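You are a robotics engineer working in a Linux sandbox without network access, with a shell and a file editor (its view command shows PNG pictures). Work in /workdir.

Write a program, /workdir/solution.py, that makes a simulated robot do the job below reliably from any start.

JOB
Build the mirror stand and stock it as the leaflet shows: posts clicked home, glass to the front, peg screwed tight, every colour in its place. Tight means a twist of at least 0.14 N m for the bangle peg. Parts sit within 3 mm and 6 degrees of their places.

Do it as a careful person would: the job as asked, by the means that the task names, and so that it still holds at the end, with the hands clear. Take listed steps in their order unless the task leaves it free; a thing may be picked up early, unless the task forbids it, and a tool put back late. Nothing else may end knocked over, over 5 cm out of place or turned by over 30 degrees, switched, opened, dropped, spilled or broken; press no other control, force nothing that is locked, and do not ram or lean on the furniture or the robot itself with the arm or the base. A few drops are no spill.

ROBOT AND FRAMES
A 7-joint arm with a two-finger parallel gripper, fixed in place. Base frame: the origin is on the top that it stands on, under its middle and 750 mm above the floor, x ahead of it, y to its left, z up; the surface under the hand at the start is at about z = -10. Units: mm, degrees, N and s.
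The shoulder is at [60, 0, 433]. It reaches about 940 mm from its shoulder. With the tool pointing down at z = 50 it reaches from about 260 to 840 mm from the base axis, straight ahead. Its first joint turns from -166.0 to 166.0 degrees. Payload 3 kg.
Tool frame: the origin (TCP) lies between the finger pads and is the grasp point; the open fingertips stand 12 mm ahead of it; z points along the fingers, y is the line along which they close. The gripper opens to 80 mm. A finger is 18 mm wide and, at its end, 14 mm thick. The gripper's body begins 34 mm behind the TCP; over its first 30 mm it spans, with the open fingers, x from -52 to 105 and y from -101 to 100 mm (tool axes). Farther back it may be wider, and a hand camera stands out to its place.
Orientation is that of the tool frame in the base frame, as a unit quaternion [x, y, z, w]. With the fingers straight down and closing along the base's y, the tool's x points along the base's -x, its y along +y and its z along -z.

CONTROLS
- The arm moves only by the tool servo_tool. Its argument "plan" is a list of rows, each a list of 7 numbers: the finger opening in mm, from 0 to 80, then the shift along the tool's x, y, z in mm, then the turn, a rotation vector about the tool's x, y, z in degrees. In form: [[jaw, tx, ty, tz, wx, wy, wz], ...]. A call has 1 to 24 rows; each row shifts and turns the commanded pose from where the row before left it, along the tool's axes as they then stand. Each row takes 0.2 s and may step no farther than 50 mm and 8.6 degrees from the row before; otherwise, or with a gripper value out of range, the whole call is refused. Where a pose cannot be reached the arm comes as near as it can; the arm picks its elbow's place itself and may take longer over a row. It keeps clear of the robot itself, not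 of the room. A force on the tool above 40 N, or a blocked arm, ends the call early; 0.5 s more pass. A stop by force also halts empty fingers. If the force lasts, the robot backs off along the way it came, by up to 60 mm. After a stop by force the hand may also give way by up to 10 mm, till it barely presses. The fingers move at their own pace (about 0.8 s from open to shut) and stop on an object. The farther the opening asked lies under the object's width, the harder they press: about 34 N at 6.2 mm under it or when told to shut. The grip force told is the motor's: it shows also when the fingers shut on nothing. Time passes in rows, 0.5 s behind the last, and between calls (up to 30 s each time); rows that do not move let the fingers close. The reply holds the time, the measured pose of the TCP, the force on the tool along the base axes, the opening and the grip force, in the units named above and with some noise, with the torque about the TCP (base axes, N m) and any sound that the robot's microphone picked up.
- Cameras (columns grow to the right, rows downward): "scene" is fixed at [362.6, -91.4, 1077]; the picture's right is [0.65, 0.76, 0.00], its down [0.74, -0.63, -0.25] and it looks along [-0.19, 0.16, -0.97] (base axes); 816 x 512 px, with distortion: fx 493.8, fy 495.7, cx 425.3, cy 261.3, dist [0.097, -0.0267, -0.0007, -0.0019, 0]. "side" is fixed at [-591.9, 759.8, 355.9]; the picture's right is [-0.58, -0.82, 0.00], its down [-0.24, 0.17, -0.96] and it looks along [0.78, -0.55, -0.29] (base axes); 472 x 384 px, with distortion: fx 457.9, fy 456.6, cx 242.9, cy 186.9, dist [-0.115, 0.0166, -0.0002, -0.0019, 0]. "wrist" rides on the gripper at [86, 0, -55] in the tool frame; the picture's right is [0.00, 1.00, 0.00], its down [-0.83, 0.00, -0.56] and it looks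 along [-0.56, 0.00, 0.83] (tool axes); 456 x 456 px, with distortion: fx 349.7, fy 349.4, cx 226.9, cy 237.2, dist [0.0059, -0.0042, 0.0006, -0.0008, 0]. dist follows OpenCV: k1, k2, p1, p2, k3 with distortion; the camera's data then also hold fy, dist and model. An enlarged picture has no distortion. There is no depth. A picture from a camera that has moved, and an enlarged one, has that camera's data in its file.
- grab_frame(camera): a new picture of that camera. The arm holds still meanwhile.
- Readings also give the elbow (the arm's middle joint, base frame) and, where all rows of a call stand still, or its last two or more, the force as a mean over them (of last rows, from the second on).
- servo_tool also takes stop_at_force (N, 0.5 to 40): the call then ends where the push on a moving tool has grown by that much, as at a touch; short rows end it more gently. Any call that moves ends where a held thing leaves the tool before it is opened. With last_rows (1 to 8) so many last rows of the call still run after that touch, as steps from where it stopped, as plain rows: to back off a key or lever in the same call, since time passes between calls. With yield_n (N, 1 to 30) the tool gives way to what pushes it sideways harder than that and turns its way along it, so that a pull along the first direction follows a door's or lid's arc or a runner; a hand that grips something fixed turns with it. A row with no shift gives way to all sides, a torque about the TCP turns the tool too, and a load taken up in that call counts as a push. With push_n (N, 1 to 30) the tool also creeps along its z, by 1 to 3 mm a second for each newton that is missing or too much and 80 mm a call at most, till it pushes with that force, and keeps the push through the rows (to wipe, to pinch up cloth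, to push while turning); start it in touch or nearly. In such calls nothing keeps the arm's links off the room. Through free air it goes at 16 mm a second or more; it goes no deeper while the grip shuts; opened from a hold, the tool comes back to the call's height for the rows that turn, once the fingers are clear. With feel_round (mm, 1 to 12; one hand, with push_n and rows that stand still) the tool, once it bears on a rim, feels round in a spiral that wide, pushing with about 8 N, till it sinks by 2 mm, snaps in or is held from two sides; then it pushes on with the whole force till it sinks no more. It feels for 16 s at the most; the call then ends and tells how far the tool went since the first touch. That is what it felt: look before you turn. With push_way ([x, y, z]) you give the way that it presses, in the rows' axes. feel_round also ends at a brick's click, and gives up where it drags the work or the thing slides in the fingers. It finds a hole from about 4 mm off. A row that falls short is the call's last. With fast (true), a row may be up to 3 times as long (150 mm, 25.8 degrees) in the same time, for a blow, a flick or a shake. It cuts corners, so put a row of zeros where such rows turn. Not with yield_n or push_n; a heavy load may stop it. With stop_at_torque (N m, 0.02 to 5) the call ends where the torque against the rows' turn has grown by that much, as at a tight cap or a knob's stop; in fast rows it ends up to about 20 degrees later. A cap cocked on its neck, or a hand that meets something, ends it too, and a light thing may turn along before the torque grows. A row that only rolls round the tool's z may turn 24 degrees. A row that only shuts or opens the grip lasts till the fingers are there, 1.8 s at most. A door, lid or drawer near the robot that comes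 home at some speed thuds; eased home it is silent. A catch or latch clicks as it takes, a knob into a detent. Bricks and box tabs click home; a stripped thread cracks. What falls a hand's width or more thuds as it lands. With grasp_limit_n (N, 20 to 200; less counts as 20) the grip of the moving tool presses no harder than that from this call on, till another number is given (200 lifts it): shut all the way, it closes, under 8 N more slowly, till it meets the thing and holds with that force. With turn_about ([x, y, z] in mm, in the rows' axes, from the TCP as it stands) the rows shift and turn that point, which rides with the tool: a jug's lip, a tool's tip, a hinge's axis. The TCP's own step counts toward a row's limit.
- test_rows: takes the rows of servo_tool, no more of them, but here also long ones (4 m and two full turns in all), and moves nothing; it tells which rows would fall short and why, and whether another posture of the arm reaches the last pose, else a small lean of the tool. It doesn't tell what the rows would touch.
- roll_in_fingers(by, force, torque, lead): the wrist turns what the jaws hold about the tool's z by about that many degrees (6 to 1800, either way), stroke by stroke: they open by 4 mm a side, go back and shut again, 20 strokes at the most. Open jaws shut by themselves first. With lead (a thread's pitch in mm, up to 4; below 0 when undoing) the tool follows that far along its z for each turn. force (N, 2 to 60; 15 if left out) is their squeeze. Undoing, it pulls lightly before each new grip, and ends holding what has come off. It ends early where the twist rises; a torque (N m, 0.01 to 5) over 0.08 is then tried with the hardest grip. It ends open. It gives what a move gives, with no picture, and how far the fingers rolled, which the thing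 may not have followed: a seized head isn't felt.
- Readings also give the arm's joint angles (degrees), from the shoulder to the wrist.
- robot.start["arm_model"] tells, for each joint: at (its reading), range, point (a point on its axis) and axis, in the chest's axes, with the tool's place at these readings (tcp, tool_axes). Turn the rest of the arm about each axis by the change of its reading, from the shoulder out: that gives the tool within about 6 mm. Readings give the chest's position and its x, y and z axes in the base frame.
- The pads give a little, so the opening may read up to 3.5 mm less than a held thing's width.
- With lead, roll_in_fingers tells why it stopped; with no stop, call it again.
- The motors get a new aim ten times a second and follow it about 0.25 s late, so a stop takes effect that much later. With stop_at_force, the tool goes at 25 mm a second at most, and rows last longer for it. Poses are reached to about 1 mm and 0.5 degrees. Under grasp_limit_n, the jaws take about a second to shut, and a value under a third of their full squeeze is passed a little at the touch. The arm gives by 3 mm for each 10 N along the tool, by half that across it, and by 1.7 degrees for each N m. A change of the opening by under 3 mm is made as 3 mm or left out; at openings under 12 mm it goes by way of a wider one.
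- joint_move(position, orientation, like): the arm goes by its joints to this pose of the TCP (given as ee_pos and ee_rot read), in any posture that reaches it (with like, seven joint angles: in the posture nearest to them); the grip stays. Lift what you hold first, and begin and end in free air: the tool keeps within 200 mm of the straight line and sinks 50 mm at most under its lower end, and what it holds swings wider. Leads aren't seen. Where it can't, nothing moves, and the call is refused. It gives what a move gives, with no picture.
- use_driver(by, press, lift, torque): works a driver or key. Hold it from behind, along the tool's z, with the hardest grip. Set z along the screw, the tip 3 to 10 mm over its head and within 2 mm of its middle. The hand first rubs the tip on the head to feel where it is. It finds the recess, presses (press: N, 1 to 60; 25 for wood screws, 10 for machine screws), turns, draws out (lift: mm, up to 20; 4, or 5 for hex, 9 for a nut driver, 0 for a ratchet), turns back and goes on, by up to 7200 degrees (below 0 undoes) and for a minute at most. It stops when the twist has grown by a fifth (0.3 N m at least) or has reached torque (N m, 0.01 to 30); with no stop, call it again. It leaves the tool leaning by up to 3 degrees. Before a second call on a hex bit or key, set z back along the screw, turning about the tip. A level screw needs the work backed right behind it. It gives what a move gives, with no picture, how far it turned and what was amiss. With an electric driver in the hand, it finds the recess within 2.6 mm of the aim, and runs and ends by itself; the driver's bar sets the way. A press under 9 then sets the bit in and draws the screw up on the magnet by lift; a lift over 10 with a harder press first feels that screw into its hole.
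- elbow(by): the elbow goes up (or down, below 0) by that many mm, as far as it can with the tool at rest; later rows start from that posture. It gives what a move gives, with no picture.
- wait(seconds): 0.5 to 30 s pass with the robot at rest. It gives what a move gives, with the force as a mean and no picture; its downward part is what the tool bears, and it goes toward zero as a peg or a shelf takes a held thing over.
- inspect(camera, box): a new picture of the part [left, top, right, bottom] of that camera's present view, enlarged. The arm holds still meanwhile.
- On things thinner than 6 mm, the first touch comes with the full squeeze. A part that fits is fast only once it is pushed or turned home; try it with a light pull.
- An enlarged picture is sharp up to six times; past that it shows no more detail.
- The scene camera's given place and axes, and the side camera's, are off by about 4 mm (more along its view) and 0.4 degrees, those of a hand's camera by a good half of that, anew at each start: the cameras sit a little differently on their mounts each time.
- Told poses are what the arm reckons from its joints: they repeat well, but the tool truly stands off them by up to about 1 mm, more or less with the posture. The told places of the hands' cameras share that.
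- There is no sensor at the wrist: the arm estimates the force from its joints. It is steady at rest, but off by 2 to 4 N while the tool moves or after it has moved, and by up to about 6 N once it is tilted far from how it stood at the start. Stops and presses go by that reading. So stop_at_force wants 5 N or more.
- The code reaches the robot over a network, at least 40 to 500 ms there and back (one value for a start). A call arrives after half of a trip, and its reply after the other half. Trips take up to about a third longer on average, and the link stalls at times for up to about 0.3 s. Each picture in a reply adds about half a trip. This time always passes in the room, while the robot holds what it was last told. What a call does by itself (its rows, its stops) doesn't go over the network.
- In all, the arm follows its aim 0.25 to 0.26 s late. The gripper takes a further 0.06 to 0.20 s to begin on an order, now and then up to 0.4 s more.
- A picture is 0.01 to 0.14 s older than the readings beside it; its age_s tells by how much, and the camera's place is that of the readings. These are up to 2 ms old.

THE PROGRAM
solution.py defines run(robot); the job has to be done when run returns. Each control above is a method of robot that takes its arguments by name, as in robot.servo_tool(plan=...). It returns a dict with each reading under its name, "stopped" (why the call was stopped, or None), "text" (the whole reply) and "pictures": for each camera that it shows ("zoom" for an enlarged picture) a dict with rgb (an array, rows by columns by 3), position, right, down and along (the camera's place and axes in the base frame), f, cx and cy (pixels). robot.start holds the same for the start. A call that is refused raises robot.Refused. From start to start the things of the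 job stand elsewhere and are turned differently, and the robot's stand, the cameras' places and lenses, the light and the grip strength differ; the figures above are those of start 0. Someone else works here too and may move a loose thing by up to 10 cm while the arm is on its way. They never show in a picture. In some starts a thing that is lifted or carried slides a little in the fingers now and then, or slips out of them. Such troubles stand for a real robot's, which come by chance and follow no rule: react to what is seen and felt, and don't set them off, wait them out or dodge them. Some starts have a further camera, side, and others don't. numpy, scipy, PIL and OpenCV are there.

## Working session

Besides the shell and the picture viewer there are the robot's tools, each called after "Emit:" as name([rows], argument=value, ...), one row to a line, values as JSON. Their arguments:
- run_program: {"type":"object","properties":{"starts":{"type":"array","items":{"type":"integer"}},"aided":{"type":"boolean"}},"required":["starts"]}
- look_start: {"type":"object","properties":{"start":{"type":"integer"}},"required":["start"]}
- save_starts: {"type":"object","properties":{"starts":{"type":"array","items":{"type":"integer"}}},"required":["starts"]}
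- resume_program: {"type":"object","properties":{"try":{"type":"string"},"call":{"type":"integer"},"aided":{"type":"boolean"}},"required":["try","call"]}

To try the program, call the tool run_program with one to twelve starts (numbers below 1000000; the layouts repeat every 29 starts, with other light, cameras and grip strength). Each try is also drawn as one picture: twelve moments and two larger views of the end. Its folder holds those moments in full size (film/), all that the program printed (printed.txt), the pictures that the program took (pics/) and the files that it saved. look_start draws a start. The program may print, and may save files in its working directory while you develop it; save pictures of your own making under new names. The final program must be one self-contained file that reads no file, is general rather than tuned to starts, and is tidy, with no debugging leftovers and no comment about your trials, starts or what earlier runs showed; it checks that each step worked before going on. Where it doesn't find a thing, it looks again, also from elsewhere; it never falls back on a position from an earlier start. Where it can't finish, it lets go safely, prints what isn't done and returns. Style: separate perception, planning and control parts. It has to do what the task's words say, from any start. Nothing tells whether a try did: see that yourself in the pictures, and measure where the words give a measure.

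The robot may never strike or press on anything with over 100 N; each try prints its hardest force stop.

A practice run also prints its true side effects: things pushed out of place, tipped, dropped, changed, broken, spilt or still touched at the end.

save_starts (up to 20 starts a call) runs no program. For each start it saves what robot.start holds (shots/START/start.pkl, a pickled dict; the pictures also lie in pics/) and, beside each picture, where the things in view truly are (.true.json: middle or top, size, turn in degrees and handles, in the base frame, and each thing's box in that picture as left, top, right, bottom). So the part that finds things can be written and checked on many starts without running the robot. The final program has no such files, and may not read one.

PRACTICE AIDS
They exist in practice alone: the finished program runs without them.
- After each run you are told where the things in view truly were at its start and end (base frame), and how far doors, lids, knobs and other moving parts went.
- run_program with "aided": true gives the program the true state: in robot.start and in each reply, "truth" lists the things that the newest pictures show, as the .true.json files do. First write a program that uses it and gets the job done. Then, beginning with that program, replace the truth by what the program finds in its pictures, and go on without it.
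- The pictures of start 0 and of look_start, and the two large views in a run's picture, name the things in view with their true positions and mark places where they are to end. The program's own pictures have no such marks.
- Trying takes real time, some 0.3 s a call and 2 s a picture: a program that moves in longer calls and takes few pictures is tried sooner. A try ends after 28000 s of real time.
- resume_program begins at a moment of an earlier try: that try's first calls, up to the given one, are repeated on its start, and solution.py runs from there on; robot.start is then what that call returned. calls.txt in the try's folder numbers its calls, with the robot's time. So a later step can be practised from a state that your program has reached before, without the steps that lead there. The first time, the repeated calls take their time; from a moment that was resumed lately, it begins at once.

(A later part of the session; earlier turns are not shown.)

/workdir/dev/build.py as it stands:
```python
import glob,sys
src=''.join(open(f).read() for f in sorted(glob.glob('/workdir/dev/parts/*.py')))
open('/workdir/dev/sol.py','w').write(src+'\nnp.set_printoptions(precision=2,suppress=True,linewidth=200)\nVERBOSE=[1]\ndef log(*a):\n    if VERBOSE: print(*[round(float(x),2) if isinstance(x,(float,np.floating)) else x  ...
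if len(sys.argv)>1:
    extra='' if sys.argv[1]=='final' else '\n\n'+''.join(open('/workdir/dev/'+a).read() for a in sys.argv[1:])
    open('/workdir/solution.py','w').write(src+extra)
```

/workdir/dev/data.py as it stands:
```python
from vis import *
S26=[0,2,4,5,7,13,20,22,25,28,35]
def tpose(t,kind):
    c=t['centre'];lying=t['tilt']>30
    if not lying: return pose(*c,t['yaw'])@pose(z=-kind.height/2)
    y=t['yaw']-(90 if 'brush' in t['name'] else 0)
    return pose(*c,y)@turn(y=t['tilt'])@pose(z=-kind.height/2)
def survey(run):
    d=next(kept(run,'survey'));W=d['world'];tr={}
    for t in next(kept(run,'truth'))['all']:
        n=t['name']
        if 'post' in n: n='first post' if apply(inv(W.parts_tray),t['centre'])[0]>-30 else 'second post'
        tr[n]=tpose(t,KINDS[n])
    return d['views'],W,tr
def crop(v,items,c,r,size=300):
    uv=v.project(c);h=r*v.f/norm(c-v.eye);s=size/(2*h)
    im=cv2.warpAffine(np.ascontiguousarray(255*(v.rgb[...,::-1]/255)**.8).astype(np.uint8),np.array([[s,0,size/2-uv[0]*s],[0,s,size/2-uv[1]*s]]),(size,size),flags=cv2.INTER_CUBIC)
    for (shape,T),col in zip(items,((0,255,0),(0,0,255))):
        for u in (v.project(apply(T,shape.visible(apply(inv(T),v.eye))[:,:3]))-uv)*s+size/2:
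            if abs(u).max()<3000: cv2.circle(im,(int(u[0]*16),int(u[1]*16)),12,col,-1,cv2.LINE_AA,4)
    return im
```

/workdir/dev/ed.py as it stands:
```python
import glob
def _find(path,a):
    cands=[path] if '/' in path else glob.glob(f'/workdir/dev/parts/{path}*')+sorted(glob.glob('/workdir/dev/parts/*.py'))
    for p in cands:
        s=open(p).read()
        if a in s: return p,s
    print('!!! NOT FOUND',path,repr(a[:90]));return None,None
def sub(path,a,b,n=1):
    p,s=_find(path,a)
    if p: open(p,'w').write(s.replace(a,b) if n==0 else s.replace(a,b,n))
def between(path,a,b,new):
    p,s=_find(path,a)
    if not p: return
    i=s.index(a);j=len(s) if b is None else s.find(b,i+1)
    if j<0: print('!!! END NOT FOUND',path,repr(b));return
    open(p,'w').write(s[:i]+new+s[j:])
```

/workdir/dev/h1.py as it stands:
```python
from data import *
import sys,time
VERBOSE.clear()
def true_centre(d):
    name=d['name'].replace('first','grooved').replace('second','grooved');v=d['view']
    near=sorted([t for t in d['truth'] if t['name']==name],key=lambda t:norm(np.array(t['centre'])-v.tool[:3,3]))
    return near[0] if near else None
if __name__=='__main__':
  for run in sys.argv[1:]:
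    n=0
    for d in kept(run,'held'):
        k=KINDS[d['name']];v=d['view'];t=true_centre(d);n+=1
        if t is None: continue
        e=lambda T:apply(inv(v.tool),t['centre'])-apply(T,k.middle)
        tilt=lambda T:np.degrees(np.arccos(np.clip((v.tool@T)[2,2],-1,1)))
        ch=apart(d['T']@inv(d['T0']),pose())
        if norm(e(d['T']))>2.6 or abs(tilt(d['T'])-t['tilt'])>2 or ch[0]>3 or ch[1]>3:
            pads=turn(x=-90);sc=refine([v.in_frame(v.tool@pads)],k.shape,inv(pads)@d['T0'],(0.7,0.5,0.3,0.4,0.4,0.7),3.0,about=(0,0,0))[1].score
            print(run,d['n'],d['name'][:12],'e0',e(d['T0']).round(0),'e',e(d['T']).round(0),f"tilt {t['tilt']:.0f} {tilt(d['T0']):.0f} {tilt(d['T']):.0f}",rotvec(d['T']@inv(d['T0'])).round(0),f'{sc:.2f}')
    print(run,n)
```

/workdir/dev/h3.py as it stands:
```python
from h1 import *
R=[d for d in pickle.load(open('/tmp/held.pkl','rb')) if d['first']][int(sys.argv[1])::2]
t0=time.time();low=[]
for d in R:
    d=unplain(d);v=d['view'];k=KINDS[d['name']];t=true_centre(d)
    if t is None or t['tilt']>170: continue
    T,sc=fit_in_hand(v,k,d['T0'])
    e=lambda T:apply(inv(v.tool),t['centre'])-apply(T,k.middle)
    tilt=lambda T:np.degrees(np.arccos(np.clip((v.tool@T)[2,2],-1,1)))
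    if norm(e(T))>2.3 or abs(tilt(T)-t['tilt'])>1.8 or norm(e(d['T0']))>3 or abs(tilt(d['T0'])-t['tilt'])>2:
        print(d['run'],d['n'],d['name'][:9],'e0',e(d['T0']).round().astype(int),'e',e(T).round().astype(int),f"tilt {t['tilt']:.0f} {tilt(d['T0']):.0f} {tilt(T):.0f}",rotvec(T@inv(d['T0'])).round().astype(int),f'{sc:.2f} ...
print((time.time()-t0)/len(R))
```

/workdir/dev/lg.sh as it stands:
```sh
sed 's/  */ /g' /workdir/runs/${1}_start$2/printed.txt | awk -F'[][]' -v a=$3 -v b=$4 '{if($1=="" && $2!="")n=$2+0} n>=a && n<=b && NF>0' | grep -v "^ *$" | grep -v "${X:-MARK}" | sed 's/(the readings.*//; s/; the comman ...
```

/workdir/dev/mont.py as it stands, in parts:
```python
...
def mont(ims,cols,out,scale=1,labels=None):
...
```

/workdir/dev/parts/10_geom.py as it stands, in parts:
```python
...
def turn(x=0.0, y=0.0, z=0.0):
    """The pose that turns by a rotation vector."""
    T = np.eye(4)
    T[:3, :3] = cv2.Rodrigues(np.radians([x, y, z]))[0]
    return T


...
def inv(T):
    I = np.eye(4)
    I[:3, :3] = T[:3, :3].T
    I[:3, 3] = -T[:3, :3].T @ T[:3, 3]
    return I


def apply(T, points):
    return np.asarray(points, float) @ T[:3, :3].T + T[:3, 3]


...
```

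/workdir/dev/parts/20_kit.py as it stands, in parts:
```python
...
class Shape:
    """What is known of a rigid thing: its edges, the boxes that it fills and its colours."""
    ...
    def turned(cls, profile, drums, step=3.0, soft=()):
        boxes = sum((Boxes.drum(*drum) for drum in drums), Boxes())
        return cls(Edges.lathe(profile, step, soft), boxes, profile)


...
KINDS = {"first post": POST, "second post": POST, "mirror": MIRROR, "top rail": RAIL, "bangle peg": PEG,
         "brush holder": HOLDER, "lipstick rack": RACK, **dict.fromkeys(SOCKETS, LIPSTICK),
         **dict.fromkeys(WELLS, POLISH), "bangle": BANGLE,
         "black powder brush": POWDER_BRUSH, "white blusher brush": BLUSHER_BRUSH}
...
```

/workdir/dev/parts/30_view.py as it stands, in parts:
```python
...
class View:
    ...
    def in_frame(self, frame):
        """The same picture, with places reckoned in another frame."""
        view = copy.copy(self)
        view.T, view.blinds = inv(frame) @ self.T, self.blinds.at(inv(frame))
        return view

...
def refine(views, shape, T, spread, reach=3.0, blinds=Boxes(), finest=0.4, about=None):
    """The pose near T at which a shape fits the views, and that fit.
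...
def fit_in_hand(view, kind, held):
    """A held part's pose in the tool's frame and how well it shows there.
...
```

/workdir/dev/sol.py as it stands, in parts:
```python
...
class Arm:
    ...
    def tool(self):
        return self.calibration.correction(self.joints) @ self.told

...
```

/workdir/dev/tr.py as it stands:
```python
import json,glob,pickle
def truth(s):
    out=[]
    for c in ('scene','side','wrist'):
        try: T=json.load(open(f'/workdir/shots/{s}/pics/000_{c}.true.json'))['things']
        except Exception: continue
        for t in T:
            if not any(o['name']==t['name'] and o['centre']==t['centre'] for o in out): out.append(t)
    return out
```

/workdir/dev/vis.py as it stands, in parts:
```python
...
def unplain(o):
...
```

```bash
cd /workdir/dev && cat > h4.py <<'EOF'
from h1 import *
want=[tuple(a.split(':')) for a in sys.argv[1:]]
ims=[];lab=[]
for d in pickle.load(open('/tmp/held.pkl','rb')):
  if (d['run'],str(d['n'])) in want:
    d=unplain(d);v=d['view'];k=KINDS[d['name']]
    T,sc=fit_in_hand(v,k,d['T0'])
    ims.append(crop(v,[(k.shape,v.tool@T),(k.shape,v.tool@d['T0'])],apply(v.tool@T,k.middle),42,450));lab.append(f"{d['run']} {d['n']} {sc:.2f}")
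mont(ims,len(ims),'/tmp/a.png',1,lab)
EOF
python3 h4.py 38.20:682 38.25:507 32.42:462; sed -n '/^def polish_shape/,/^def bangle_shape/p' parts/20_kit.py; grep "== yellow" ../runs/038_start*/printed.txt | cut -c1-110
```

```text
def polish_shape():
    shape = Shape.turned([(13.9, 0), (13.9, 29), (8.1, 36), (7.1, 66)], [(14, 0, 33), (7.5, 33, 66)], 2.5)
    return shape.painted((0, 0, 22), {36: OWN, np.inf: "white"})


def finger_marks():
    """The edges of the open fingers' pads, in the tool's frame."""
    x, tip, heel, side = 8.8, 9.55, -5.4, (1, 0, 0)
    edges = Edges()
    for s in (-1, 1):
        for a, b in (((x, 41, tip), (x, 49, tip)), ((x, 41, heel), (x, 47, heel)), ((-x, 41, heel), (-x, 47, heel)),
                     ((x, 49.15, 9), (x, 49.15, -5)), ((-7, 48.2, heel), (6, 48.2, heel))):
            edges += Edges.line(np.multiply(a, (1, s, 1)), np.multiply(b, (1, s, 1)), side, side, 0.4, trim=0.5)
    return Shape(edges)


BOARD = board_shape()
PARTS_TRAY = tray_shape([(*xy, 15, 15, POST_STAND_HEIGHT) for xy in POST_STANDS]
                        + [(x, MIRROR_STAND[1], 9, 12, MIRROR_STAND_HEIGHT) for x in (-55, 55)]
                        + [(x, RAIL_STAND[1], 5, 25, RAIL_STAND[2]) for x in (-50, 50)])
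STOCK_TRAY = tray_shape([(*xy, 11, 11, BRUSH_STAND_HEIGHT) for xy in BRUSH_STANDS.values()])
LEAFLET = leaflet_shape()
FINGER_MARKS = finger_marks()
ROOM = Boxes.spans((-1500, 1500, -1500, 500, -100, 0), (-1500, 1500, 370, 500, 0, 1500))  # table and wall behind the board

# The robot's stand and trunk in the base frame, and its hand in the tool's frame.
STAND = Boxes.spans((-196, 147, -130, 215, 70, 100)) + Boxes.drum(118, -20, 70) + Boxes.drum(28, 100, 1300, -159, 175)
TRUNK = Boxes.spans((-95, 105, -92, 92, 100, 118)) + Boxes.drum(70, 100, 240, 60, 0) + Boxes.drum(58, 240, 500, 60, 0)
CAMERA = pose(84.9, -0.8, -54.4) @ turn(y=-34.21) @ pose(yaw=90)  # the wrist camera as told, in the tool's frame
PALM = (Boxes.spans((-14, 14, -101, 100, -40, -34), (-20, 20, -102, 101, -60, -38), (-24, 24, -104, 102, -100, -60),
                    (-53, -24, -15, 15, -100, -50), (-32, 32, -105, 92, -135, -98), (72, 106, -15, 15, -80, -47))
        + Boxes.drum(45, -165, -98) + Boxes([pose(55, 0, -83) @ turn(y=-24)], [(36, 5, 6)]))


def finger_boxes(opening, closed=None):
    """The fingers at an opening, or all that they sweep from there to a narrower one."""
    inner, outer = (opening if closed is None else closed) / 2, opening / 2
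    spans = []
    for s in (-1, 1):
        spans += [(-6.5, 6.5, s * inner, s * (outer + 14), 9, 12), (-8.8, 8.8, s * inner, s * (outer + 14), -7, 9.5),
                  (-10, 10, s * (inner + 8), s * (outer + 21), -18, -7),
                  (-11, 11, s * (inner + 8), s * (outer + 28), -34, -18)]
    return Boxes.spans(*spans)


DOWN = np.diag([-1.0, 1.0, -1.0, 1.0])
PAD_MIDDLE = 3.0  # the pads' two grooves cross this far ahead of the TCP


class Grasp:
    """A way to hold a thing: the tool's pose in the thing's frame, the width there and a cost."""

    def __init__(self, T, width, cost=0.0):
        self.T, self.width, self.cost, self.family = T, width, cost, None
        self.lean = angle_between(T[:3, 2], -UP)


def grasps(points, yaws, leans, width, roll=0, depth=PAD_MIDDLE):
    """Grasps with the hand at each yaw and leaning either way, at points (toward the camera, across, height, cost)."""
    return [Grasp(pose(yaw=yaw) @ pose(-p[0], *p[1:3]) @ turn(x=roll) @ DOWN @ turn(y=lean) @ pose(z=-depth),
                  width, p[3] + abs(lean) / 30)
            for p in points for yaw in yaws for lean in {s * a for a in leans for s in (1, -1)}]


class Kind:
    """A sort of loose part.  Its frame lies in the middle of its foot as it stands in place.

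    It looks the same after a turn by symmetry (0: round), comes to rest in one of the attitudes
    on a level top, and sits as deep as stand in its holder on the tray.
    """

    def __init__(self, shape, height, symmetry, attitudes, ways_to_hold, stand=0.0):
        self.shape, self.height, self.stand = shape, height, stand
        self.attitudes = [raised(A, -shape.edges.at(A).points[:, 2].min(initial=0)) for A in attitudes]
        clear = box_clearance(PALM, [grasp.T for grasp in ways_to_hold], shape.boxes) > 1.5
        self.grasps = list(itertools.compress(ways_to_hold, clear))
        self.round = symmetry == 0
        self.turns = range(0, 360, symmetry or 15)
        self.middle = np.array([0, 0, height / 2])
        spins = np.array([pose(yaw=a) for a in self.turns])
        for grasp in self.grasps:  # grasps that the symmetry makes alike share a family
            grasp.family = min(T.tobytes() for T in np.rint(100 * spins @ grasp.T + 0.01).astype(int))

    def aligned(self, T, like):
        """Of the poses that look the same as T, the one nearest to another."""
        D = inv(T) @ like
        yaw = np.degrees(np.arctan2(D[1, 0] - D[0, 1], D[0, 0] + D[1, 1]))
        return T @ pose(yaw=yaw if self.round else yaw - wrap(yaw, self.turns.step))

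    def misfit(self, T, wanted):
        """How far a part's middle is from where it is wanted, and by what angle it is off."""
        middle = pose(*self.middle)
        return apart(T @ middle, self.aligned(wanted, T) @ middle)


UPRIGHT, ON_SIDE, ON_BACK = pose(), turn(y=90), turn(x=90)
HALVES, CROSSWISE, QUARTERS, ALL_ROUND = (0, 180), (90, 270), (0, 90, 180, 270), range(0, 360, 15)
LEANS = (0, 7, 14, 22, 30, 40, 50)

POST = Kind(post_shape(), PIN_TOP, 180, (ON_SIDE, ON_BACK), grasps([(0, 0, 122, 0)], HALVES, LEANS, 22)
            + grasps([(0, 0, 122, 3)], CROSSWISE, LEANS, 22), POST_STAND_HEIGHT)
MIRROR = Kind(mirror_shape(), 124, 360, (),
              grasps([(x, 0, z, abs(x - 15) / 10 + (z - 102) / 30) for x in (0, -15, 15, 30) for z in (102, 113)],
                     HALVES, (0, 10, 20, 25, 30, 35), 6), MIRROR_STAND_HEIGHT)
RAIL = Kind(rail_shape(), 12, 180, (UPRIGHT, ON_BACK),
            grasps([(x, 0, z, abs(x - 25) / 15 + (z - 6) / 10) for x in (0, -25, 25, -70, 70) for z in (6, 10.5)],
                   HALVES, LEANS + (56,), 22))
PEG = Kind(peg_shape(), 52, 0, (UPRIGHT, ON_SIDE), grasps([(0, 0, 30, 0)], ALL_ROUND, (0, 35, 40, 45, 50), 39)
           + grasps([(0, 0, 24, -2)], ALL_ROUND, (70, 90, 110), 39)
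           + sum((grasps([(0, 0, 26, 3)], ALL_ROUND, (0,), 52, roll) for roll in (-90, 90)), []))
HOLDER = Kind(holder_shape(), 45, 180, (UPRIGHT, ON_SIDE, ON_BACK),
              grasps([(x, 0, z, abs(x) / 15 + (z - 36) / 10) for x in (0, -15, 15, -30, 30) for z in (36, 44)],
                     CROSSWISE, LEANS + (60,), 36))
RACK = Kind(rack_shape(), 28, 180, (UPRIGHT, ON_BACK),
            grasps([(x, 0, z, abs(x) / 20 + (z - 22) / 10) for x in (0, -20, 20, -40, 40, -58, 58) for z in (22, 28)],
                   HALVES, LEANS, 36)
            + [grasp for x, wall in ((0, 13.4), (-33, 13.4), (33, 13.4), (-63.65, 8.7), (63.65, 8.7))
               for z, leans in ((22, (0,)), (28, (0, 5)), (30.5, (0, 8, 14)))
               for grasp in grasps([(0, x, z, abs(x) / 20 + (z - 22) / 3)], CROSSWISE, leans, wall)])
LIPSTICK = Kind(lipstick_shape(), 72, 90, (UPRIGHT, ON_SIDE),
                grasps([(0, 0, 62, 0), (0, 0, 68, 0.3)], QUARTERS, LEANS, 19))
POLISH = Kind(polish_shape(), 66, 0, (UPRIGHT, ON_SIDE),
              grasps([(0, 0, 57, 0)], ALL_ROUND, (0, 45), 14) + grasps([(0, 0, 57, 2)], ALL_ROUND, (11, 20, 32), 14))
BANGLE = Kind(bangle_shape(), 16, 0, (UPRIGHT,), grasps([(0, 0, 12, 0), (0, 0, 15, 0.4)], ALL_ROUND, (0, 15, 30, 45), 60))
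BY_HANDLE = (grasps([(0, 0, z, abs(z - 75) / 30) for z in (80, 65, 50)], ALL_ROUND, (45,), 13)
             + grasps([(0, 0, z, abs(z - 75) / 30 - 2) for z in range(45, 81, 7)], ALL_ROUND, (90,), 13)
             + grasps([(0, 0, 70, 0.2)], ALL_ROUND, (110, 130), 13)
             + [grasp for lean in (90, 110, 130)  # the thin end lies so low that only the fingertips get at it
                for grasp in grasps([(0, 0, z, -z / 30) for z in (10, 20, 35)], ALL_ROUND, (lean,), 11, depth=lean / 10 - 2)])
POWDER_BRUSH = Kind(brush_shape(16), 123, 0, (turn(y=84.5),),
                    grasps([(0, 0, 111, 0)], ALL_ROUND, (0, 60, 90), 30) + BY_HANDLE, BRUSH_STAND_HEIGHT)
BLUSHER_BRUSH = Kind(brush_shape(11), 123, 0, (turn(y=87),),
                     grasps([(0, 0, 111, 0)], ALL_ROUND, (0, 60, 90), 20) + BY_HANDLE, BRUSH_STAND_HEIGHT)

for way in MIRROR.grasps:  # the camera should see past the mirror's end, down to its lower corner
    way.cost += 4 * (abs((way.T @ CAMERA)[0, 3]) < 90)
for way in POST.grasps + LIPSTICK.grasps + POLISH.grasps + POWDER_BRUSH.grasps + BLUSHER_BRUSH.grasps:
    way.cost += 4 * ramp(norm((way.T @ CAMERA)[:2, 3]), 55, 20)  # and it should see slim things from their side

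KINDS = {"first post": POST, "second post": POST, "mirror": MIRROR, "top rail": RAIL, "bangle peg": PEG,
         "brush holder": HOLDER, "lipstick rack": RACK, **dict.fromkeys(SOCKETS, LIPSTICK),
         **dict.fromkeys(WELLS, POLISH), "bangle": BANGLE,
         "black powder brush": POWDER_BRUSH, "white blusher brush": BLUSHER_BRUSH}


class Seat:
    """A place for a part: its pose there, how far above it starts to enter, and how far it may be left to sink."""

    def __init__(self, T, entry=0.0, sink=0.0, press=8.0, threaded=False):
        self.T, self.entry, self.sink, self.press, self.threaded = T, entry, sink, press, threaded
        self.final = False

    def on(self, board):
        seat = copy.copy(self)
        seat.T, seat.final = board @ self.T, True
        return seat


SEATS = {  # in the board's frame
    "first post": Seat(pose(*MORTISES[1], 0.5 - TENON), TENON, press=30),
    "second post": Seat(pose(*MORTISES[0], 0.5 - TENON), TENON, press=30),
    "mirror": Seat(pose(0, 55, 0.5), POST_TOP - TENON, press=12),
    "top rail": Seat(pose(0, 55, POST_TOP - TENON), PIN_TOP - POST_TOP, press=20),
    "bangle peg": Seat(pose(*STUD, STUD_COLLAR), STUD_HEIGHT - STUD_COLLAR, threaded=True),
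    "brush holder": Seat(pose(*HOLDER_POCKET, -POCKET_DEPTH), POCKET_DEPTH, 6),
    "lipstick rack": Seat(pose(*RACK_POCKET, -POCKET_DEPTH), POCKET_DEPTH, 9),
    **{name: Seat(pose(*RACK_POCKET) @ pose(x, 0, 28 - POCKET_DEPTH - SOCKET_DEPTH), SOCKET_DEPTH, 17)
       for name, x in SOCKETS.items()},
    **{name: Seat(pose(*xy, -POCKET_DEPTH), POCKET_DEPTH, 6) for name, xy in WELLS.items()},
    "bangle": Seat(pose(*STUD), 52, 12),
    **{name: Seat(pose(*HOLDER_POCKET) @ pose(0, y, 45 - POCKET_DEPTH - BRUSH_HOLE_DEPTH), BRUSH_HOLE_DEPTH, 26)
       for name, y in BRUSH_HOLES.items()}}
STEPS = (("first post", "second post"), ("mirror",), ("top rail",), ("bangle peg",), ("lipstick rack", "brush holder"),
         tuple(SOCKETS), ("yellow nail polish", "teal nail polish", "bangle"), tuple(BRUSH_HOLES))


class Part:
    def __init__(self, name):
        self.name, self.kind, self.colour = name, KINDS[name], name.split()[0]
        self.T = None  # where it is, if known and not in the hand
        self.last_place = None  # round where to look for it otherwise
        self.taken = self.placed = False
        self.missed_at = []  # places where a close look did not show it

    def credit(self, T):
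        """How far a sighting is to be believed."""
        return 0.75 ** sum(norm(apply(T, self.kind.middle) - place) < 25 for place in self.missed_at)

    def lose(self):
        self.last_place, self.T, self.placed = self.middle, None, False

    @property
    def middle(self):
        return apply(self.T, self.kind.middle)


class World:
    """Where everything is, as far as it has been seen."""

    def __init__(self):
        self.room = self.board = self.parts_tray = self.stock_tray = self.leaflet = None
        self.parts = {name: Part(name) for name in KINDS}
        self.mishaps = []  # tool poses at which something did not work

    @property
    def table(self):
        return self.board[2, 3] - BOARD_THICKNESS

    def seat(self, part):
        return SEATS[part.name].on(self.board)

    def depth_in_seat(self, part, T):
        """How far a part at T has entered its seat; 0 if it is elsewhere."""
        seat = self.seat(part)
        off = apply(inv(seat.T), T[:3, 3])
        return max(0.0, seat.entry - off[2]) * (norm(off[:2]) < 4.5 and part.kind.misfit(T, seat.T)[1] < 10)

    def homes(self, part):
        """The poses that a part would have in the stands on the trays and, once it has been taken, in its seat."""
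        places = {POST: POST_STANDS, RAIL: [RAIL_STAND], MIRROR: [(*MIRROR_STAND, 0, yaw) for yaw in HALVES]}
        homes = [self.parts_tray @ pose(*place) for place in places.get(part.kind, ())]
        homes += [self.stock_tray @ pose(*xy) for xy in BRUSH_STANDS.values() if part.name in BRUSH_STANDS]
        return [self.seat(part).T] * part.taken + homes

    @property
    def tops(self):
        return (self.parts_tray, TRAY_HALF), (self.stock_tray, TRAY_HALF), (self.board, BOARD_HALF)

    def floor(self, points):
        """The height of the table, tray or board under each point."""
        z = np.full(len(points), self.table)
        for T, half in self.tops:
            z[(abs(apply(inv(T), points)[:, :2]) < half).all(1)] = max(T[2, 3], self.table)
        return z

    def riders(self, T):
        """A thing's pose and, for a tray or the board, the poses of the parts on it."""
        return [T] + [part.T for top, half in self.tops if top is T for part in self.parts.values()
                      if part.T is not None and (abs(apply(inv(T), part.middle)[:2]) < half).all()]

    def slide(self, T, motion):
        for rider in self.riders(T):
            rider[:] = motion @ rider

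    @contextlib.contextmanager
    def supposing(self, T, motion):
        """The world as it would be with the thing at a pose slid along."""
        before = [(rider, rider.copy()) for rider in self.riders(T)]
        self.slide(T, motion)
        yield
        for rider, place in before:
            rider[:] = place

    def mistrust(self, tool):
        """The cost of a tool pose for being like those that did not work."""
        return sum(4 * ramp(norm(np.divide(apart(tool, T), (60, 60))), 1, 0) for T in self.mishaps)

    def move_board(self, T):
        for part in self.parts.values():
            if part.placed:
                part.T = T @ inv(self.board) @ part.T
        self.board = T

    def over_table(self, points):
        """Which points lie within the spread of things that stand on the table."""
        feet = [apply(T, np.array([(x, y, 0) for x in (-1, 1) for y in (-1, 1)]) * (*TRAY_HALF, 0))
                for T in (self.parts_tray, self.stock_tray, pose())]
        feet += [] if self.leaflet is None else [LEAFLET.boxes.at(self.leaflet).corners()[:8]]
        hull = cv2.convexHull(np.vstack(feet)[:, :2].astype(np.float32))
        return np.array([cv2.pointPolygonTest(hull, (float(x), float(y)), False) > 0 for x, y, _ in points])

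    def fixtures(self):
        if self.board is None:
            return Boxes()
        if self.leaflet is None:
            leaflet = LEAFLET.boxes.grown((140, 35, 10)).at(self.board @ LEAFLET_PLACE)
        else:
            leaflet = LEAFLET.boxes.at(self.leaflet)
        return (ROOM.at(raised(self.room, self.table - self.room[2, 3])) + BOARD.boxes.at(self.board) + leaflet
                + PARTS_TRAY.boxes.at(self.parts_tray) + STOCK_TRAY.boxes.at(self.stock_tray))

    def assembly(self):
        """The shape of the board with what is fixed on it."""
        fixed = [(p.kind.shape, SEATS[p.name].T) for p in self.parts.values() if p.placed and p.kind in (POST, RACK, HOLDER)]
        return Shape(sum((shape.edges.at(T) for shape, T in fixed), BOARD.edges),
                     sum((shape.boxes.at(T) for shape, T in fixed), BOARD.boxes))

    def loose_on_board(self):
        loose = [p for p in self.parts.values() if p.placed and p.kind not in (POST, RACK, HOLDER)]
        return sum((p.kind.shape.boxes.at(p.T) for p in loose), Boxes())

    def solids(self, *but):
        """The boxes of the parts whose places are known."""
        known = [p for p in self.parts.values() if p.T is not None and p not in but]
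        return sum((p.kind.shape.boxes.at(p.T) for p in known), Boxes())

    def obstacles(self, *but):
        return self.solids(*but) + self.fixtures()
../runs/038_start19/printed.txt:[482] == yellow nail polish 0.88 2.33 lean 45.0 [ 1.06 -1.84 59.12] h 2.0 [ -2
../runs/038_start20/printed.txt:[659] == yellow nail polish 0.86 1.86 lean 45.0 [ 1.06 -1.84 59.12] h 2.0 [ -2
../runs/038_start20/printed.txt:[798] == yellow nail polish 1.45 3.59 lean 20.0 [ 0.27 -0.99 59.82] h 0.0 [ -2
../runs/038_start20/printed.txt:[909] == yellow nail polish 0.86 5.76 lean 45.0 [ 1.06 -1.84 59.12] h 6.0 [ -2
../runs/038_start20/printed.txt:[1046] == yellow nail polish 2.84 3.89 lean 45.0 [ 1.5  -1.5  59.12] h 4.0 [-1
../runs/038_start25/printed.txt:[481] == yellow nail polish 0.86 2.55 lean 45.0 [ 1.5  -1.5  59.12] h 0.0 [ -1
../runs/038_start25/printed.txt:[486] == yellow nail polish 0.84 2.55 lean 45.0 [ 2.05 -0.55 59.12] h 0.0 [ -1
../runs/038_start28/printed.txt:[466] == yellow nail polish 0.9 1.93 lean 45.0 [ 1.06 -1.84 59.12] h 2.0 [ -17
../runs/038_start4/printed.txt:[488] == yellow nail polish 0.86 2.06 lean 45.0 [ 1.5  -1.5  59.12] h 2.0 [ -20
```

View /tmp/a.png

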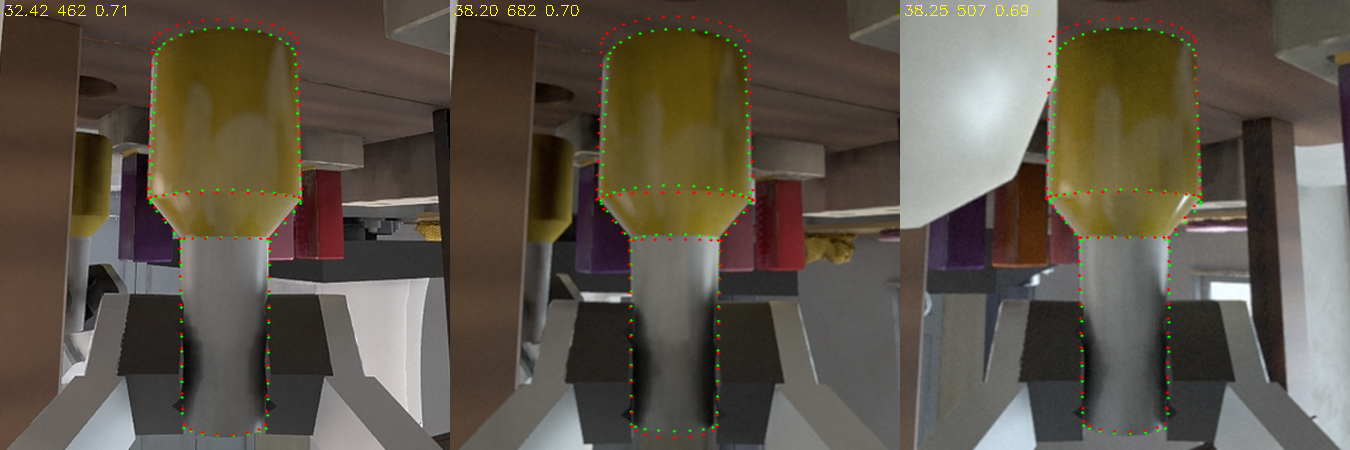

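```bash
cd /workdir/dev && sed -n '/def turned/,/def painted/p' parts/10_geom.py parts/20_kit.py | head -40; cat > h5.py <<'EOF'
from h1 import *
R=[unplain(d) for d in pickle.load(open('/tmp/held.pkl','rb')) if d['first'] and 'polish' in d['name']]
R=[d for d in R if true_centre(d) and true_centre(d)['tilt']<1.5];print(len(R))
pads=turn(x=-90)
for d in R: d['v']=d['view'].in_frame(d['view'].tool@pads)
def ev(p):
    sh=Shape.turned([(p[0],p[1]),(p[2],p[3]),(p[4],p[5]),(p[6],p[7])],[(14,0,33),(7.5,33,66)],2.5)
    o=[refine([d['v']],sh,inv(pads)@d['T0'],(0.7,0.6,0.3,0.4,0.4,0.3),3.0,about=(0,0,0))[1] for d in R]
    return np.mean([f.score for f in o]),np.mean([f.x for f in o],0)
p=np.array([13.9,1.5,13.9,29,8.1,36,7.1,66]);best=ev(p)[0];print(ev([13.9,0,13.9,29,8.1,36,7.1,66]),best)
for it in range(2):
  for i in range(8):
    for s in (-1,1):
        while True:
            q=p.copy();q[i]+=s*(.15 if i%2==0 else .4);e=ev(q)[0]
            if e>best+.001: p,best=q,e
            else: break
print(p,ev(p))
EOF
OMP_NUM_THREADS=1 python3 h5.py
```

```text
    def turned(cls, profile, drums, step=3.0, soft=()):
        boxes = sum((Boxes.drum(*drum) for drum in drums), Boxes())
        return cls(Edges.lathe(profile, step, soft), boxes, profile)


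# The board's frame lies in the middle of its top: x to the right, y to the back.
BOARD_HALF, BOARD_THICKNESS = (170, 75), 21.0
MORTISES = ((-88, 55), (88, 55))
STUD = (125, -25)
STUD_HEIGHT, STUD_COLLAR, STUD_PITCH, STUD_TURNS = 13.0, 1.5, 1.15, 3
HOLDER_POCKET = (-135, -22)
RACK_POCKET = (-32, -35)
WELLS = {"teal nail polish": (62, -48), "yellow nail polish": (62, 0)}
POCKET_DEPTH = 11.0
SOCKETS = {"red lipstick": -49.5, "pink lipstick": -16.5, "orange lipstick": 16.5, "purple lipstick": 49.5}
SOCKET_DEPTH = 24.0
BRUSH_HOLES = {"black powder brush": 20, "white blusher brush": -20}
BRUSH_HOLE_DEPTH = 41.0
TENON, POST_TOP, PIN_TOP = 12.0, 138.0, 148.0
CHAMFER = 0.7

# A tray's frame lies in the middle of its floor, turned about like the board's.
TRAY_HALF = (115, 135)
TRAY_FLOOR, TRAY_RIM = 6.0, 4.0
POST_STANDS = ((0, -5), (-60, -5))
MIRROR_STAND = (0, 95)
RAIL_STAND = (0, -90, 8)
BRUSH_STANDS = {"black powder brush": (-75, 90), "white blusher brush": (-20, 90)}
POST_STAND_HEIGHT, MIRROR_STAND_HEIGHT, BRUSH_STAND_HEIGHT = 24.0, 32.0, 32.0

# The leaflet's frame lies in the middle of its lower edge, z up along the sheet.
LEAFLET_PLACE = pose(0, 160, -BOARD_THICKNESS) @ turn(x=-30)  # about, in the board's frame
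LEAFLET_SIZE = (420, 302)
LEAFLET_PANEL = (57, 194.5, 18.4, 78.4)  # the brown picture of the board from above


def board_shape():
    edges = Edges.rectangle(170, 75, 0, trim=14, step=6)
    holes = Edges.rectangle(68.3, 18.35, 0, hole=True).at(pose(*RACK_POCKET))
    holes += Edges.rectangle(18.35, 40.3, 0, hole=True).at(pose(*HOLDER_POCKET))
37
(np.float64(0.7475384868868122), array([ 0.46,  0.09, -0.06,  0.01,  0.01,  0.04])) 0.7426356260808868
[13.    2.3  13.9  29.    7.95 35.6   6.95 66.  ] (np.float64(0.821876856285778), array([ 0.77,  0.45, -0.06,  0.02, -0.  ,  0.19]))
```

```bash
cd /workdir/dev && sed -n '/def lathe/,/^class Boxes/p' parts/10_geom.py | head -24; sed -i 's/\[(p\[0\],p\[1\]),(p\[2\],p\[3\]),(p\[4\],p\[5\]),(p\[6\],p\[7\])\]/[(p[8],p[9]),(p[0],p[1]),(p[2],p[3]),(p[4],p[5]),(p[6],p[7])]/; s/,2.5)$/,2.5,SOFT)/; s/p=np.array(\[13.9,1.5,13.9,29,8.1,36,7.1,66\])/p=np.array([13.5,2,13.9,29,7.95,35.6,6.95,66,11.5,0])/; s/print(ev(\[13.9.*best)/print(best)/; s/range(8)/range(9)/; s/^pads=/SOFT=eval(sys.argv[1]);pads=/' h5.py; export OMP_NUM_THREADS=1; python3 h5.py "(1,)" & python3 h5.py "(0,1)"; wait
```

```text
    def lathe(cls, profile, step=3.0, soft=()):
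        """A turned solid from its (radius, height) profile; corners listed in soft show no crease."""
        p = np.array(profile, float)
        normals = [(0, -1)] + [tuple(unit(np.array([d[1], -d[0]]))) for d in np.diff(p, axis=0)] + [(0, 1)]
        parts = [cls.circle(r, z, normals[k], normals[k + 1], step, k in soft) for k, (r, z) in enumerate(p)]
        c, s = np.cos(np.radians(5)), np.sin(np.radians(5))
        rib = cls()
        for (r0, z0), (r1, z1), (nr, nz) in zip(p, p[1:], normals[1:]):
            if z1 - z0 > 2:
                rib += cls.line((r0, 0, z0), (r1, 0, z1), (nr * c, nr * s, nz), (nr * c, -nr * s, nz), step, True, 0.5)
        parts += [rib.at(pose(yaw=a)) for a in range(0, 360, 10)]
        return cls(np.vstack([part.rows for part in parts]))
37
0.7960474718924468
[13.65  3.2  13.9  29.    7.95 35.6   6.95 66.    9.4   0.  ] (np.float64(0.8567154882142896), array([ 0.59,  0.32, -0.05,  0.02,  0.02,  0.11]))
37
0.7960474718924468
[13.65  3.2  13.9  29.    7.95 35.6   6.95 66.    9.4   0.  ] (np.float64(0.8567154882142896), array([ 0.59,  0.32, -0.05,  0.02,  0.02,  0.11]))
```

```bash
cd /workdir/dev && python3 - <<'EOF'
from ed import *
sub('20','Shape.turned([(13.9, 0), (13.9, 29), (8.1, 36), (7.1, 66)], [(14, 0, 33), (7.5, 33, 66)], 2.5)','Shape.turned([(10.5, 0), (13.8, 3.1), (13.9, 29), (8, 35.7), (7, 66)], [(14, 0, 33), (7.5, 33, 66)], 2.5, (1,))')
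EOF
python3 build.py; export OMP_NUM_THREADS=1 OPENBLAS_NUM_THREADS=1; python3 h3.py 0 > /tmp/a.txt 2>&1 & python3 h3.py 1 > /tmp/b.txt 2>&1; wait; sort -k3 /tmp/a.txt /tmp/b.txt | grep "yellow\|teal"; bash lg.sh 038 20 659 1100 | grep -v "^.[0-9]*. \(board\|sink\|at grasp\|relocate\|offset\|above\|grip\|by joints\)" | cut -c1-130
```

```text
27.8 556 yellow na e0 [-2  1  0] e [-2  1  0] tilt 0 0 0 [0 0 0] 0.80
27.8 665 yellow na e0 [-2  1  1] e [-2  1  1] tilt 0 0 0 [ 0 -1  0] 0.84
27.8 536 yellow na e0 [-3 -1  2] e [-2  0  1] tilt 0 0 1 [ 0 -1  0] 0.75
[659] check purple lipstick 0.76 0.58 [ 0.09 -0.28 1.78] [ 0.45 -0.13 0.19]
[659] placed purple lipstick True 1.87 0.51
[659] == yellow nail polish 0.86 1.86 lean 45.0 [ 1.06 -1.84 59.12] h 2.0 [ -21.69 44.44 3.87 115.9 29.29 59.83 -163.07] [ 27.89 3
[663] check yellow nail polish 0.77 0.81 [ 0.98 -1.53 -0.02] [ 0.02 0.04 -7.93]
[682] held 0.68 [-2.02 0.02 2.62] [-0.14 -4.16 0.13]
[686] held 0.78 [ 0.04 -0.11 -0.02] [-0.08 -0.04 0.09]
[726] held 0.74 [ 0.06 -0.11 -0.62] [ 0.06 0.96 -0.04]
[746] TRUE SLIDE yellow nail polish [ 1.24 -0.19 -2.35]
Setback: the yellow nail polish does not go into its place
[787] held 0.66 [-2.27 -0.15 0.17] [ 0.05 7.68 -0.02]
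[790] held 0.74 [ 0. -0.03 -0.13] [-0.04 0.19 0.05]
[795] pressed [ 0.93 -0.44 0.76] [-2. -1. -2.9] 
[798] check yellow nail polish 0.81 0.86 [ 2.28 -4.18 -0.46] [0.04 0.12 0.85]
[798] == yellow nail polish 1.45 3.59 lean 20.0 [ 0.27 -0.99 59.82] h 0.0 [ -23.84 36.45 11.25 132.37 21.18 25.88 -148. ] [ -72.01
[802] check yellow nail polish 0.77 0.79 [-0.36 0.19 0.2 ] [-0.07 -0.03 0.05]
Setback: there is no free way for the arm
[814] held 0.69 [ 0.1 -0.11 -0.63] [ 0.03 0.46 -0.01]
[819] pressed [-0.23 0.21 0.65] [-2.9 0.7 -2.5] 
[822] check yellow nail polish 0.75 0.75 [-0.35 0.43 0.25] [-0.08 -0.04 10.06]
[822] == teal nail polish 0.07 0.78 lean 0.0 [ 0. 0. 60.] h 0.0 [ -2.83 32.3 0.03 149.45 0. -1.76 -61.11] [ -23.75 32.55 20.7 155.
[826] check teal nail polish 0.8 0.63 [-0.21 0.35 0.15] [-0.1 0.05 -0.03]
[838] < joint_move {'heard': 'thud'} the held thing left the tool
Setback: the arm was stopped on its way
The teal nail polish has slipped out of the hand.
[851] spot teal nail polish 0.69 [462.41 -19.07 35.91 -0. -0. 1. ]
[851] == teal nail polish 0.07 0.78 lean 0.0 [ 0. 0. 60.] h 0.0 [ -2.73 32.47 0.01 148.57 0. -1.06 -17.13] [ -23.75 32.55 20.7 155
[855] check teal nail polish 0.81 0.71 [0.1 0.03 0.12] [ -0.03 0.12 -10.23]
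[867] held 0.77 [-0.04 -0.02 -0.51] [-0.16 0.03 0. ]
[872] pressed [-0.41 -0.22 0.03] [-2.1 -0.1 -1.7] 
[876] check teal nail polish 0.91 0.78 [-0.4 -0.5 0.22] [-0.56 0.21 0.01]
[876] placed teal nail polish True 0.4 0.6
[876] == bangle 0.29 1.55 lean 0.0 [ 0. 0. 18.] h 10.0 [ -14.29 47.88 4.13 119.5 -13.65 13.05 -178.28] [ 7. 35.14 3.08 162.53 5.84
[886] check bangle 0.57 0.8 [-0.01 0.56 -0.18] [-0.01 -0.15 9.33]
[900] held 0.74 [ 0.21 -0.17 0.22] [-0.09 0.08 -0. ]
[909] check bangle 0.58 0.8 [ 0.9 -3.45 0.02] [-0.01 0. 6.97]
[909] placed bangle False 3.56 0.01
[909] == yellow nail polish 0.86 5.76 lean 45.0 [ 1.06 -1.84 59.12] h 6.0 [ -21.72 47.05 6.44 110.1 14.36 65.37 -165.41] [ -68.41 
[914] check yellow nail polish 0.78 0.72 [ 1.44 -0.61 0.13] [ 0.01 0.04 -1.01]
[926] held 0.71 [-0.36 0.04 0.49] [-0.26 -5.92 0.25]
[930] held 0.72 [ 0. -0.13 0.11] [-0.16 -0.19 0.16]
[970] held 0.74 [-0.17 -0.09 -0.29] [ 0.04 0.48 -0.03]
[1024] TRUE SLIDE yellow nail polish [ 0.05 -1.76 -2.51]
Setback: the yellow nail polish does not go into its place
[1031] held 0.7 [ 0.94 -0.2 -0.12] [ 0.45 0.89 -0.37]
[1033] TRUE SLIDE yellow nail polish [0.72 1.1 2.51]
[1043] pressed [-0.63 1.12 1.15] [-1.5 -0.6 -3.1] 
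[1046] check yellow nail polish 0.76 0.84 [ 4.57 -6.03 0.05] [ 0.03 -0.03 5.19]
[1046] == yellow nail polish 2.84 3.89 lean 45.0 [ 1.5 -1.5 59.12] h 4.0 [-17.46 48.05 2.49 107.17 14.44 68.19 11.2 ] [ 9.73 28.93
[1051] check yellow nail polish 0.89 0.78 [-0.8 0.86 0.05] [ -0.03 -0.06 -12.56]
[1063] held 0.89 [ 0.26 -0.08 0.07] [0.11 0.15 0.09]
[1071] check yellow nail polish 0.87 0.69 [-0.01 -0.09 0.04] [-0.24 -0.08 -0.01]
[1071] placed yellow nail polish True 0.08 0.26
Setback: there is no way to move the bangle
Setback: there is no way to move the bangle
ENDED 
open: ['bangle', 'black powder brush', 'white blusher brush'] 1491 s
```

```bash
cd /workdir/runs && for f in 02[5-9]*/printed.txt 03*/printed.txt; do grep -E "== bangle [0-9]|placed bangle [TF]" $f | sed 's/  */ /g; s/\[ *-\?[0-9.]* *-\?[0-9.]* *-\?[0-9.]* *-\?[0-9.]* *-\?[0-9.]* *-\?[0-9.]* *-\?[0-9.]*\] *\[.*//' | cut -c1-70 | tr '\n' ' ' | sed "s|^|${f%/*} |; s/$/\n/"; done; sed -n '/^def bangle_shape/,/^def /p;/^def peg_shape/,/^def /p' ../dev/parts/20_kit.py; cat ../dev/plant.py
```

```text
027_start10 [534] == bangle 0.27 1.28 lean 0.0 [ 0. 0. 18.] h 10.0  [556] placed bangle True 1.81 0.01 
027_start2 [574] == bangle 0.29 2.22 lean 0.0 [ 0. 0. 15.] h 10.0  [605] placed bangle True 0.36 0.05 
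027_start3 [437] == bangle 0.53 2.0 lean 15.0 [ 0.75 0.2 17.9 ] h 12.0  [460] placed bangle True 0.74 0.01 
027_start8 [587] == bangle 0.53 2.17 lean 15.0 [ 0.39 -0.67 17.9 ] h 12.0 [-55.27 [611] placed bangle True 0.56 0.02 
030_start13 [464] == bangle 0.28 1.28 lean 0.0 [ 0. 0. 18.] h 10.0  [487] placed bangle True 0.81 0.03 
030_start36 [805] == bangle 0.57 1.98 lean 15.0 [ 0.75 -0.2 17.9 ] h 12.0  [838] placed bangle True 0.49 0.05 
032_start20 [633] == bangle 0.28 1.61 lean 0.0 [ 0. 0. 18.] h 10.0  [659] placed bangle True 0.47 0.02 
032_start36 [700] == bangle 0.3 1.77 lean 0.0 [ 0. 0. 18.] h 10.0  [730] placed bangle True 0.79 0.0 
032_start42 [497] == bangle 0.94 1.28 lean 0.0 [ 0. 0. 18.] h 10.0  [523] placed bangle True 1.42 0.03 
038_start19 [603] == bangle 0.55 1.99 lean 15.0 [ 0.75 0.2 17.9 ] h 12.0  [638] placed bangle True 0.51 0.01 
038_start20 [876] == bangle 0.29 1.55 lean 0.0 [ 0. 0. 18.] h 10.0  [909] placed bangle False 3.56 0.01 
038_start25 [561] == bangle 0.09 2.63 lean 0.0 [ 0. 0. 15.] h 12.0  [586] placed bangle True 1.25 0.02 
038_start28 [532] == bangle 0.53 1.28 lean 0.0 [ 0. 0. 18.] h 10.0  [561] placed bangle True 1.52 0.02 
038_start4 [557] == bangle 0.28 2.16 lean 0.0 [ 0. 0. 18.] h 10.0  [589] placed bangle True 1.42 0.01 
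def bangle_shape():
    edges = Edges.circle(27, 16, step=2.5) + Edges.circle(30, 16, n2=(1, 0), step=2.5).rounded(1.4)
    boxes = Boxes([pose(yaw=a) @ pose(28, 0, 8) for a in range(0, 360, 30)], [(2, 8, 8)] * 12)
    return Shape(edges, boxes)


def brush_shape(head):
def peg_shape():
    shape = Shape.turned([(20, 0), (20, 40), (17, 48), (10, 52)], [(20, 0, 47), (14, 47, 52)], soft=(1, 2, 3))
    shape.edges += Edges.circle(5, 0, (0, -1), (0, -1), 2)
    return shape.painted((0, 0, 26), CREAM)


def holder_shape():
from vis import *
from tr import truth
import time,sys
LAY=pickle.load(open('/workdir/dev/lay.pkl','rb'))
def truth_pose(t,kind):
    c=t['centre'];lying=t['tilt']>30
    if not lying: return pose(*c,t['yaw'])@pose(z=-kind.height/2)
    y=t['yaw']-(90 if 'brush' in t['name'] else 0)
    return pose(*c,y)@turn(y=t['tilt'])@pose(z=-kind.height/2)
LEAF=pickle.load(open('/workdir/dev/leaf.pkl','rb'))
def world_of(s):
    if '/' in str(s):
        a,b=map(int,s.split('/'));W=world_of(a);M=world_of(b).board@inv(W.board)
        for T in [W.board,W.room,W.parts_tray,W.stock_tray,W.leaflet]+[p.T for p in W.parts.values()]: T[:]=M@T
        return W
    s=int(s)
    if s>39:
        W=world_of(s%29);A={t['name']:t['centre'] for t in truth(s%29) if 'post' not in t['name']};B={t['name']:t['centre'] for t in truth(s) if t['name'] in A}
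        a,b=np.array([A[n] for n in B]),np.array(list(B.values()));u,v=(x[:,0]-x[:,0].mean()+1j*(x[:,1]-x[:,1].mean()) for x in (a,b))
        M=pose(*b.mean(0),np.degrees(np.angle((v*u.conj()).sum())))@pose(*-a.mean(0));W.resid=norm(apply(M,a)-b).max()
        for T in [W.board,W.room,W.parts_tray,W.stock_tray,W.leaflet]+[p.T for p in W.parts.values()]: T[:]=M@T
        return W
    W=World();T=truth(s);d={t['name']:t for t in T};z=d['mirror']['foot_top_z'][0]
    B,A,S=[t.copy() for t in LAY[s]];B[2,3]=z-6+BOARD_THICKNESS
    W.board=B;W.room=B.copy();W.parts_tray=truth_pose(d['mirror'],MIRROR)@pose(0,-95);W.stock_tray=truth_pose(d['white blusher brush'],BLUSHER_BRUSH)@pose(20,-90);W.stock_tray[2,3]=z
    W.leaflet=B@LEAF.get(s%29,pose(-30,165,-21)@turn(x=-30))
    posts=iter(['second post','first post'])
    for t in T:
        p=W.parts[next(posts) if 'post' in t['name'] else t['name']];p.T=truth_pose(t,p.kind)
    return W
def seats(W): return {n:W.seat(W.parts[n]) for st in STEPS for n in st}
if __name__=='__main__':
  for s in sys.argv[1:]:
    W=world_of(s);t0=time.time();out=[]
    sl=plan_board_slide(W)
    if sl: W.slide(sl.T,sl.motion());out.append(f'B{norm(sl.by):.0f}{"t"*int(sl.curve!=0)}/{sl.station.cost:.0f}')
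    for step in map(list,STEPS):
      while step:
        plans=[]
        for n in step:
            p=W.parts[n];seat=W.seat(p)
            plans.append((plan_move(W,p,seat),n,seat))
            if plans[-1][0][0]<6: break
        (c,a,b,to),n,seat=min(plans,key=lambda x:x[0][0]);step.remove(n);p=W.parts[n]
        for _ in range(3):
            if a: break
            t1=time.time();sl=plan_freeing(W,p)
            if not sl: break
            if sl:
                W.slide(sl.T,sl.motion());out.append(f"[{'part' if sl.T is p.T else 'tray'} {n[:8]} {norm(sl.by):.0f}{'t'*int(sl.curve!=0)} c{sl.station.cost:.0f} {time.time()-t1:.0f}s]");c,a,b,to=plan_move(W,p,seat)
        if a is None: out.append(f"**{n[:12]}:T{len(stations(W,p,present_seat(W,p,p.T),p.kind.grasps,True))}G{len(giving_stations(W,p,seat,p.kind.grasps))}")
        elif c>6: out.append(f"{n[:8]}:{c:.0f}/l{a.grasp.lean:.0f}"+('/RE' if to is not seat else ''))
        p.T=seat.T;p.placed=True
    print(s,round(time.time()-t0),' '.join(out),flush=True)
```

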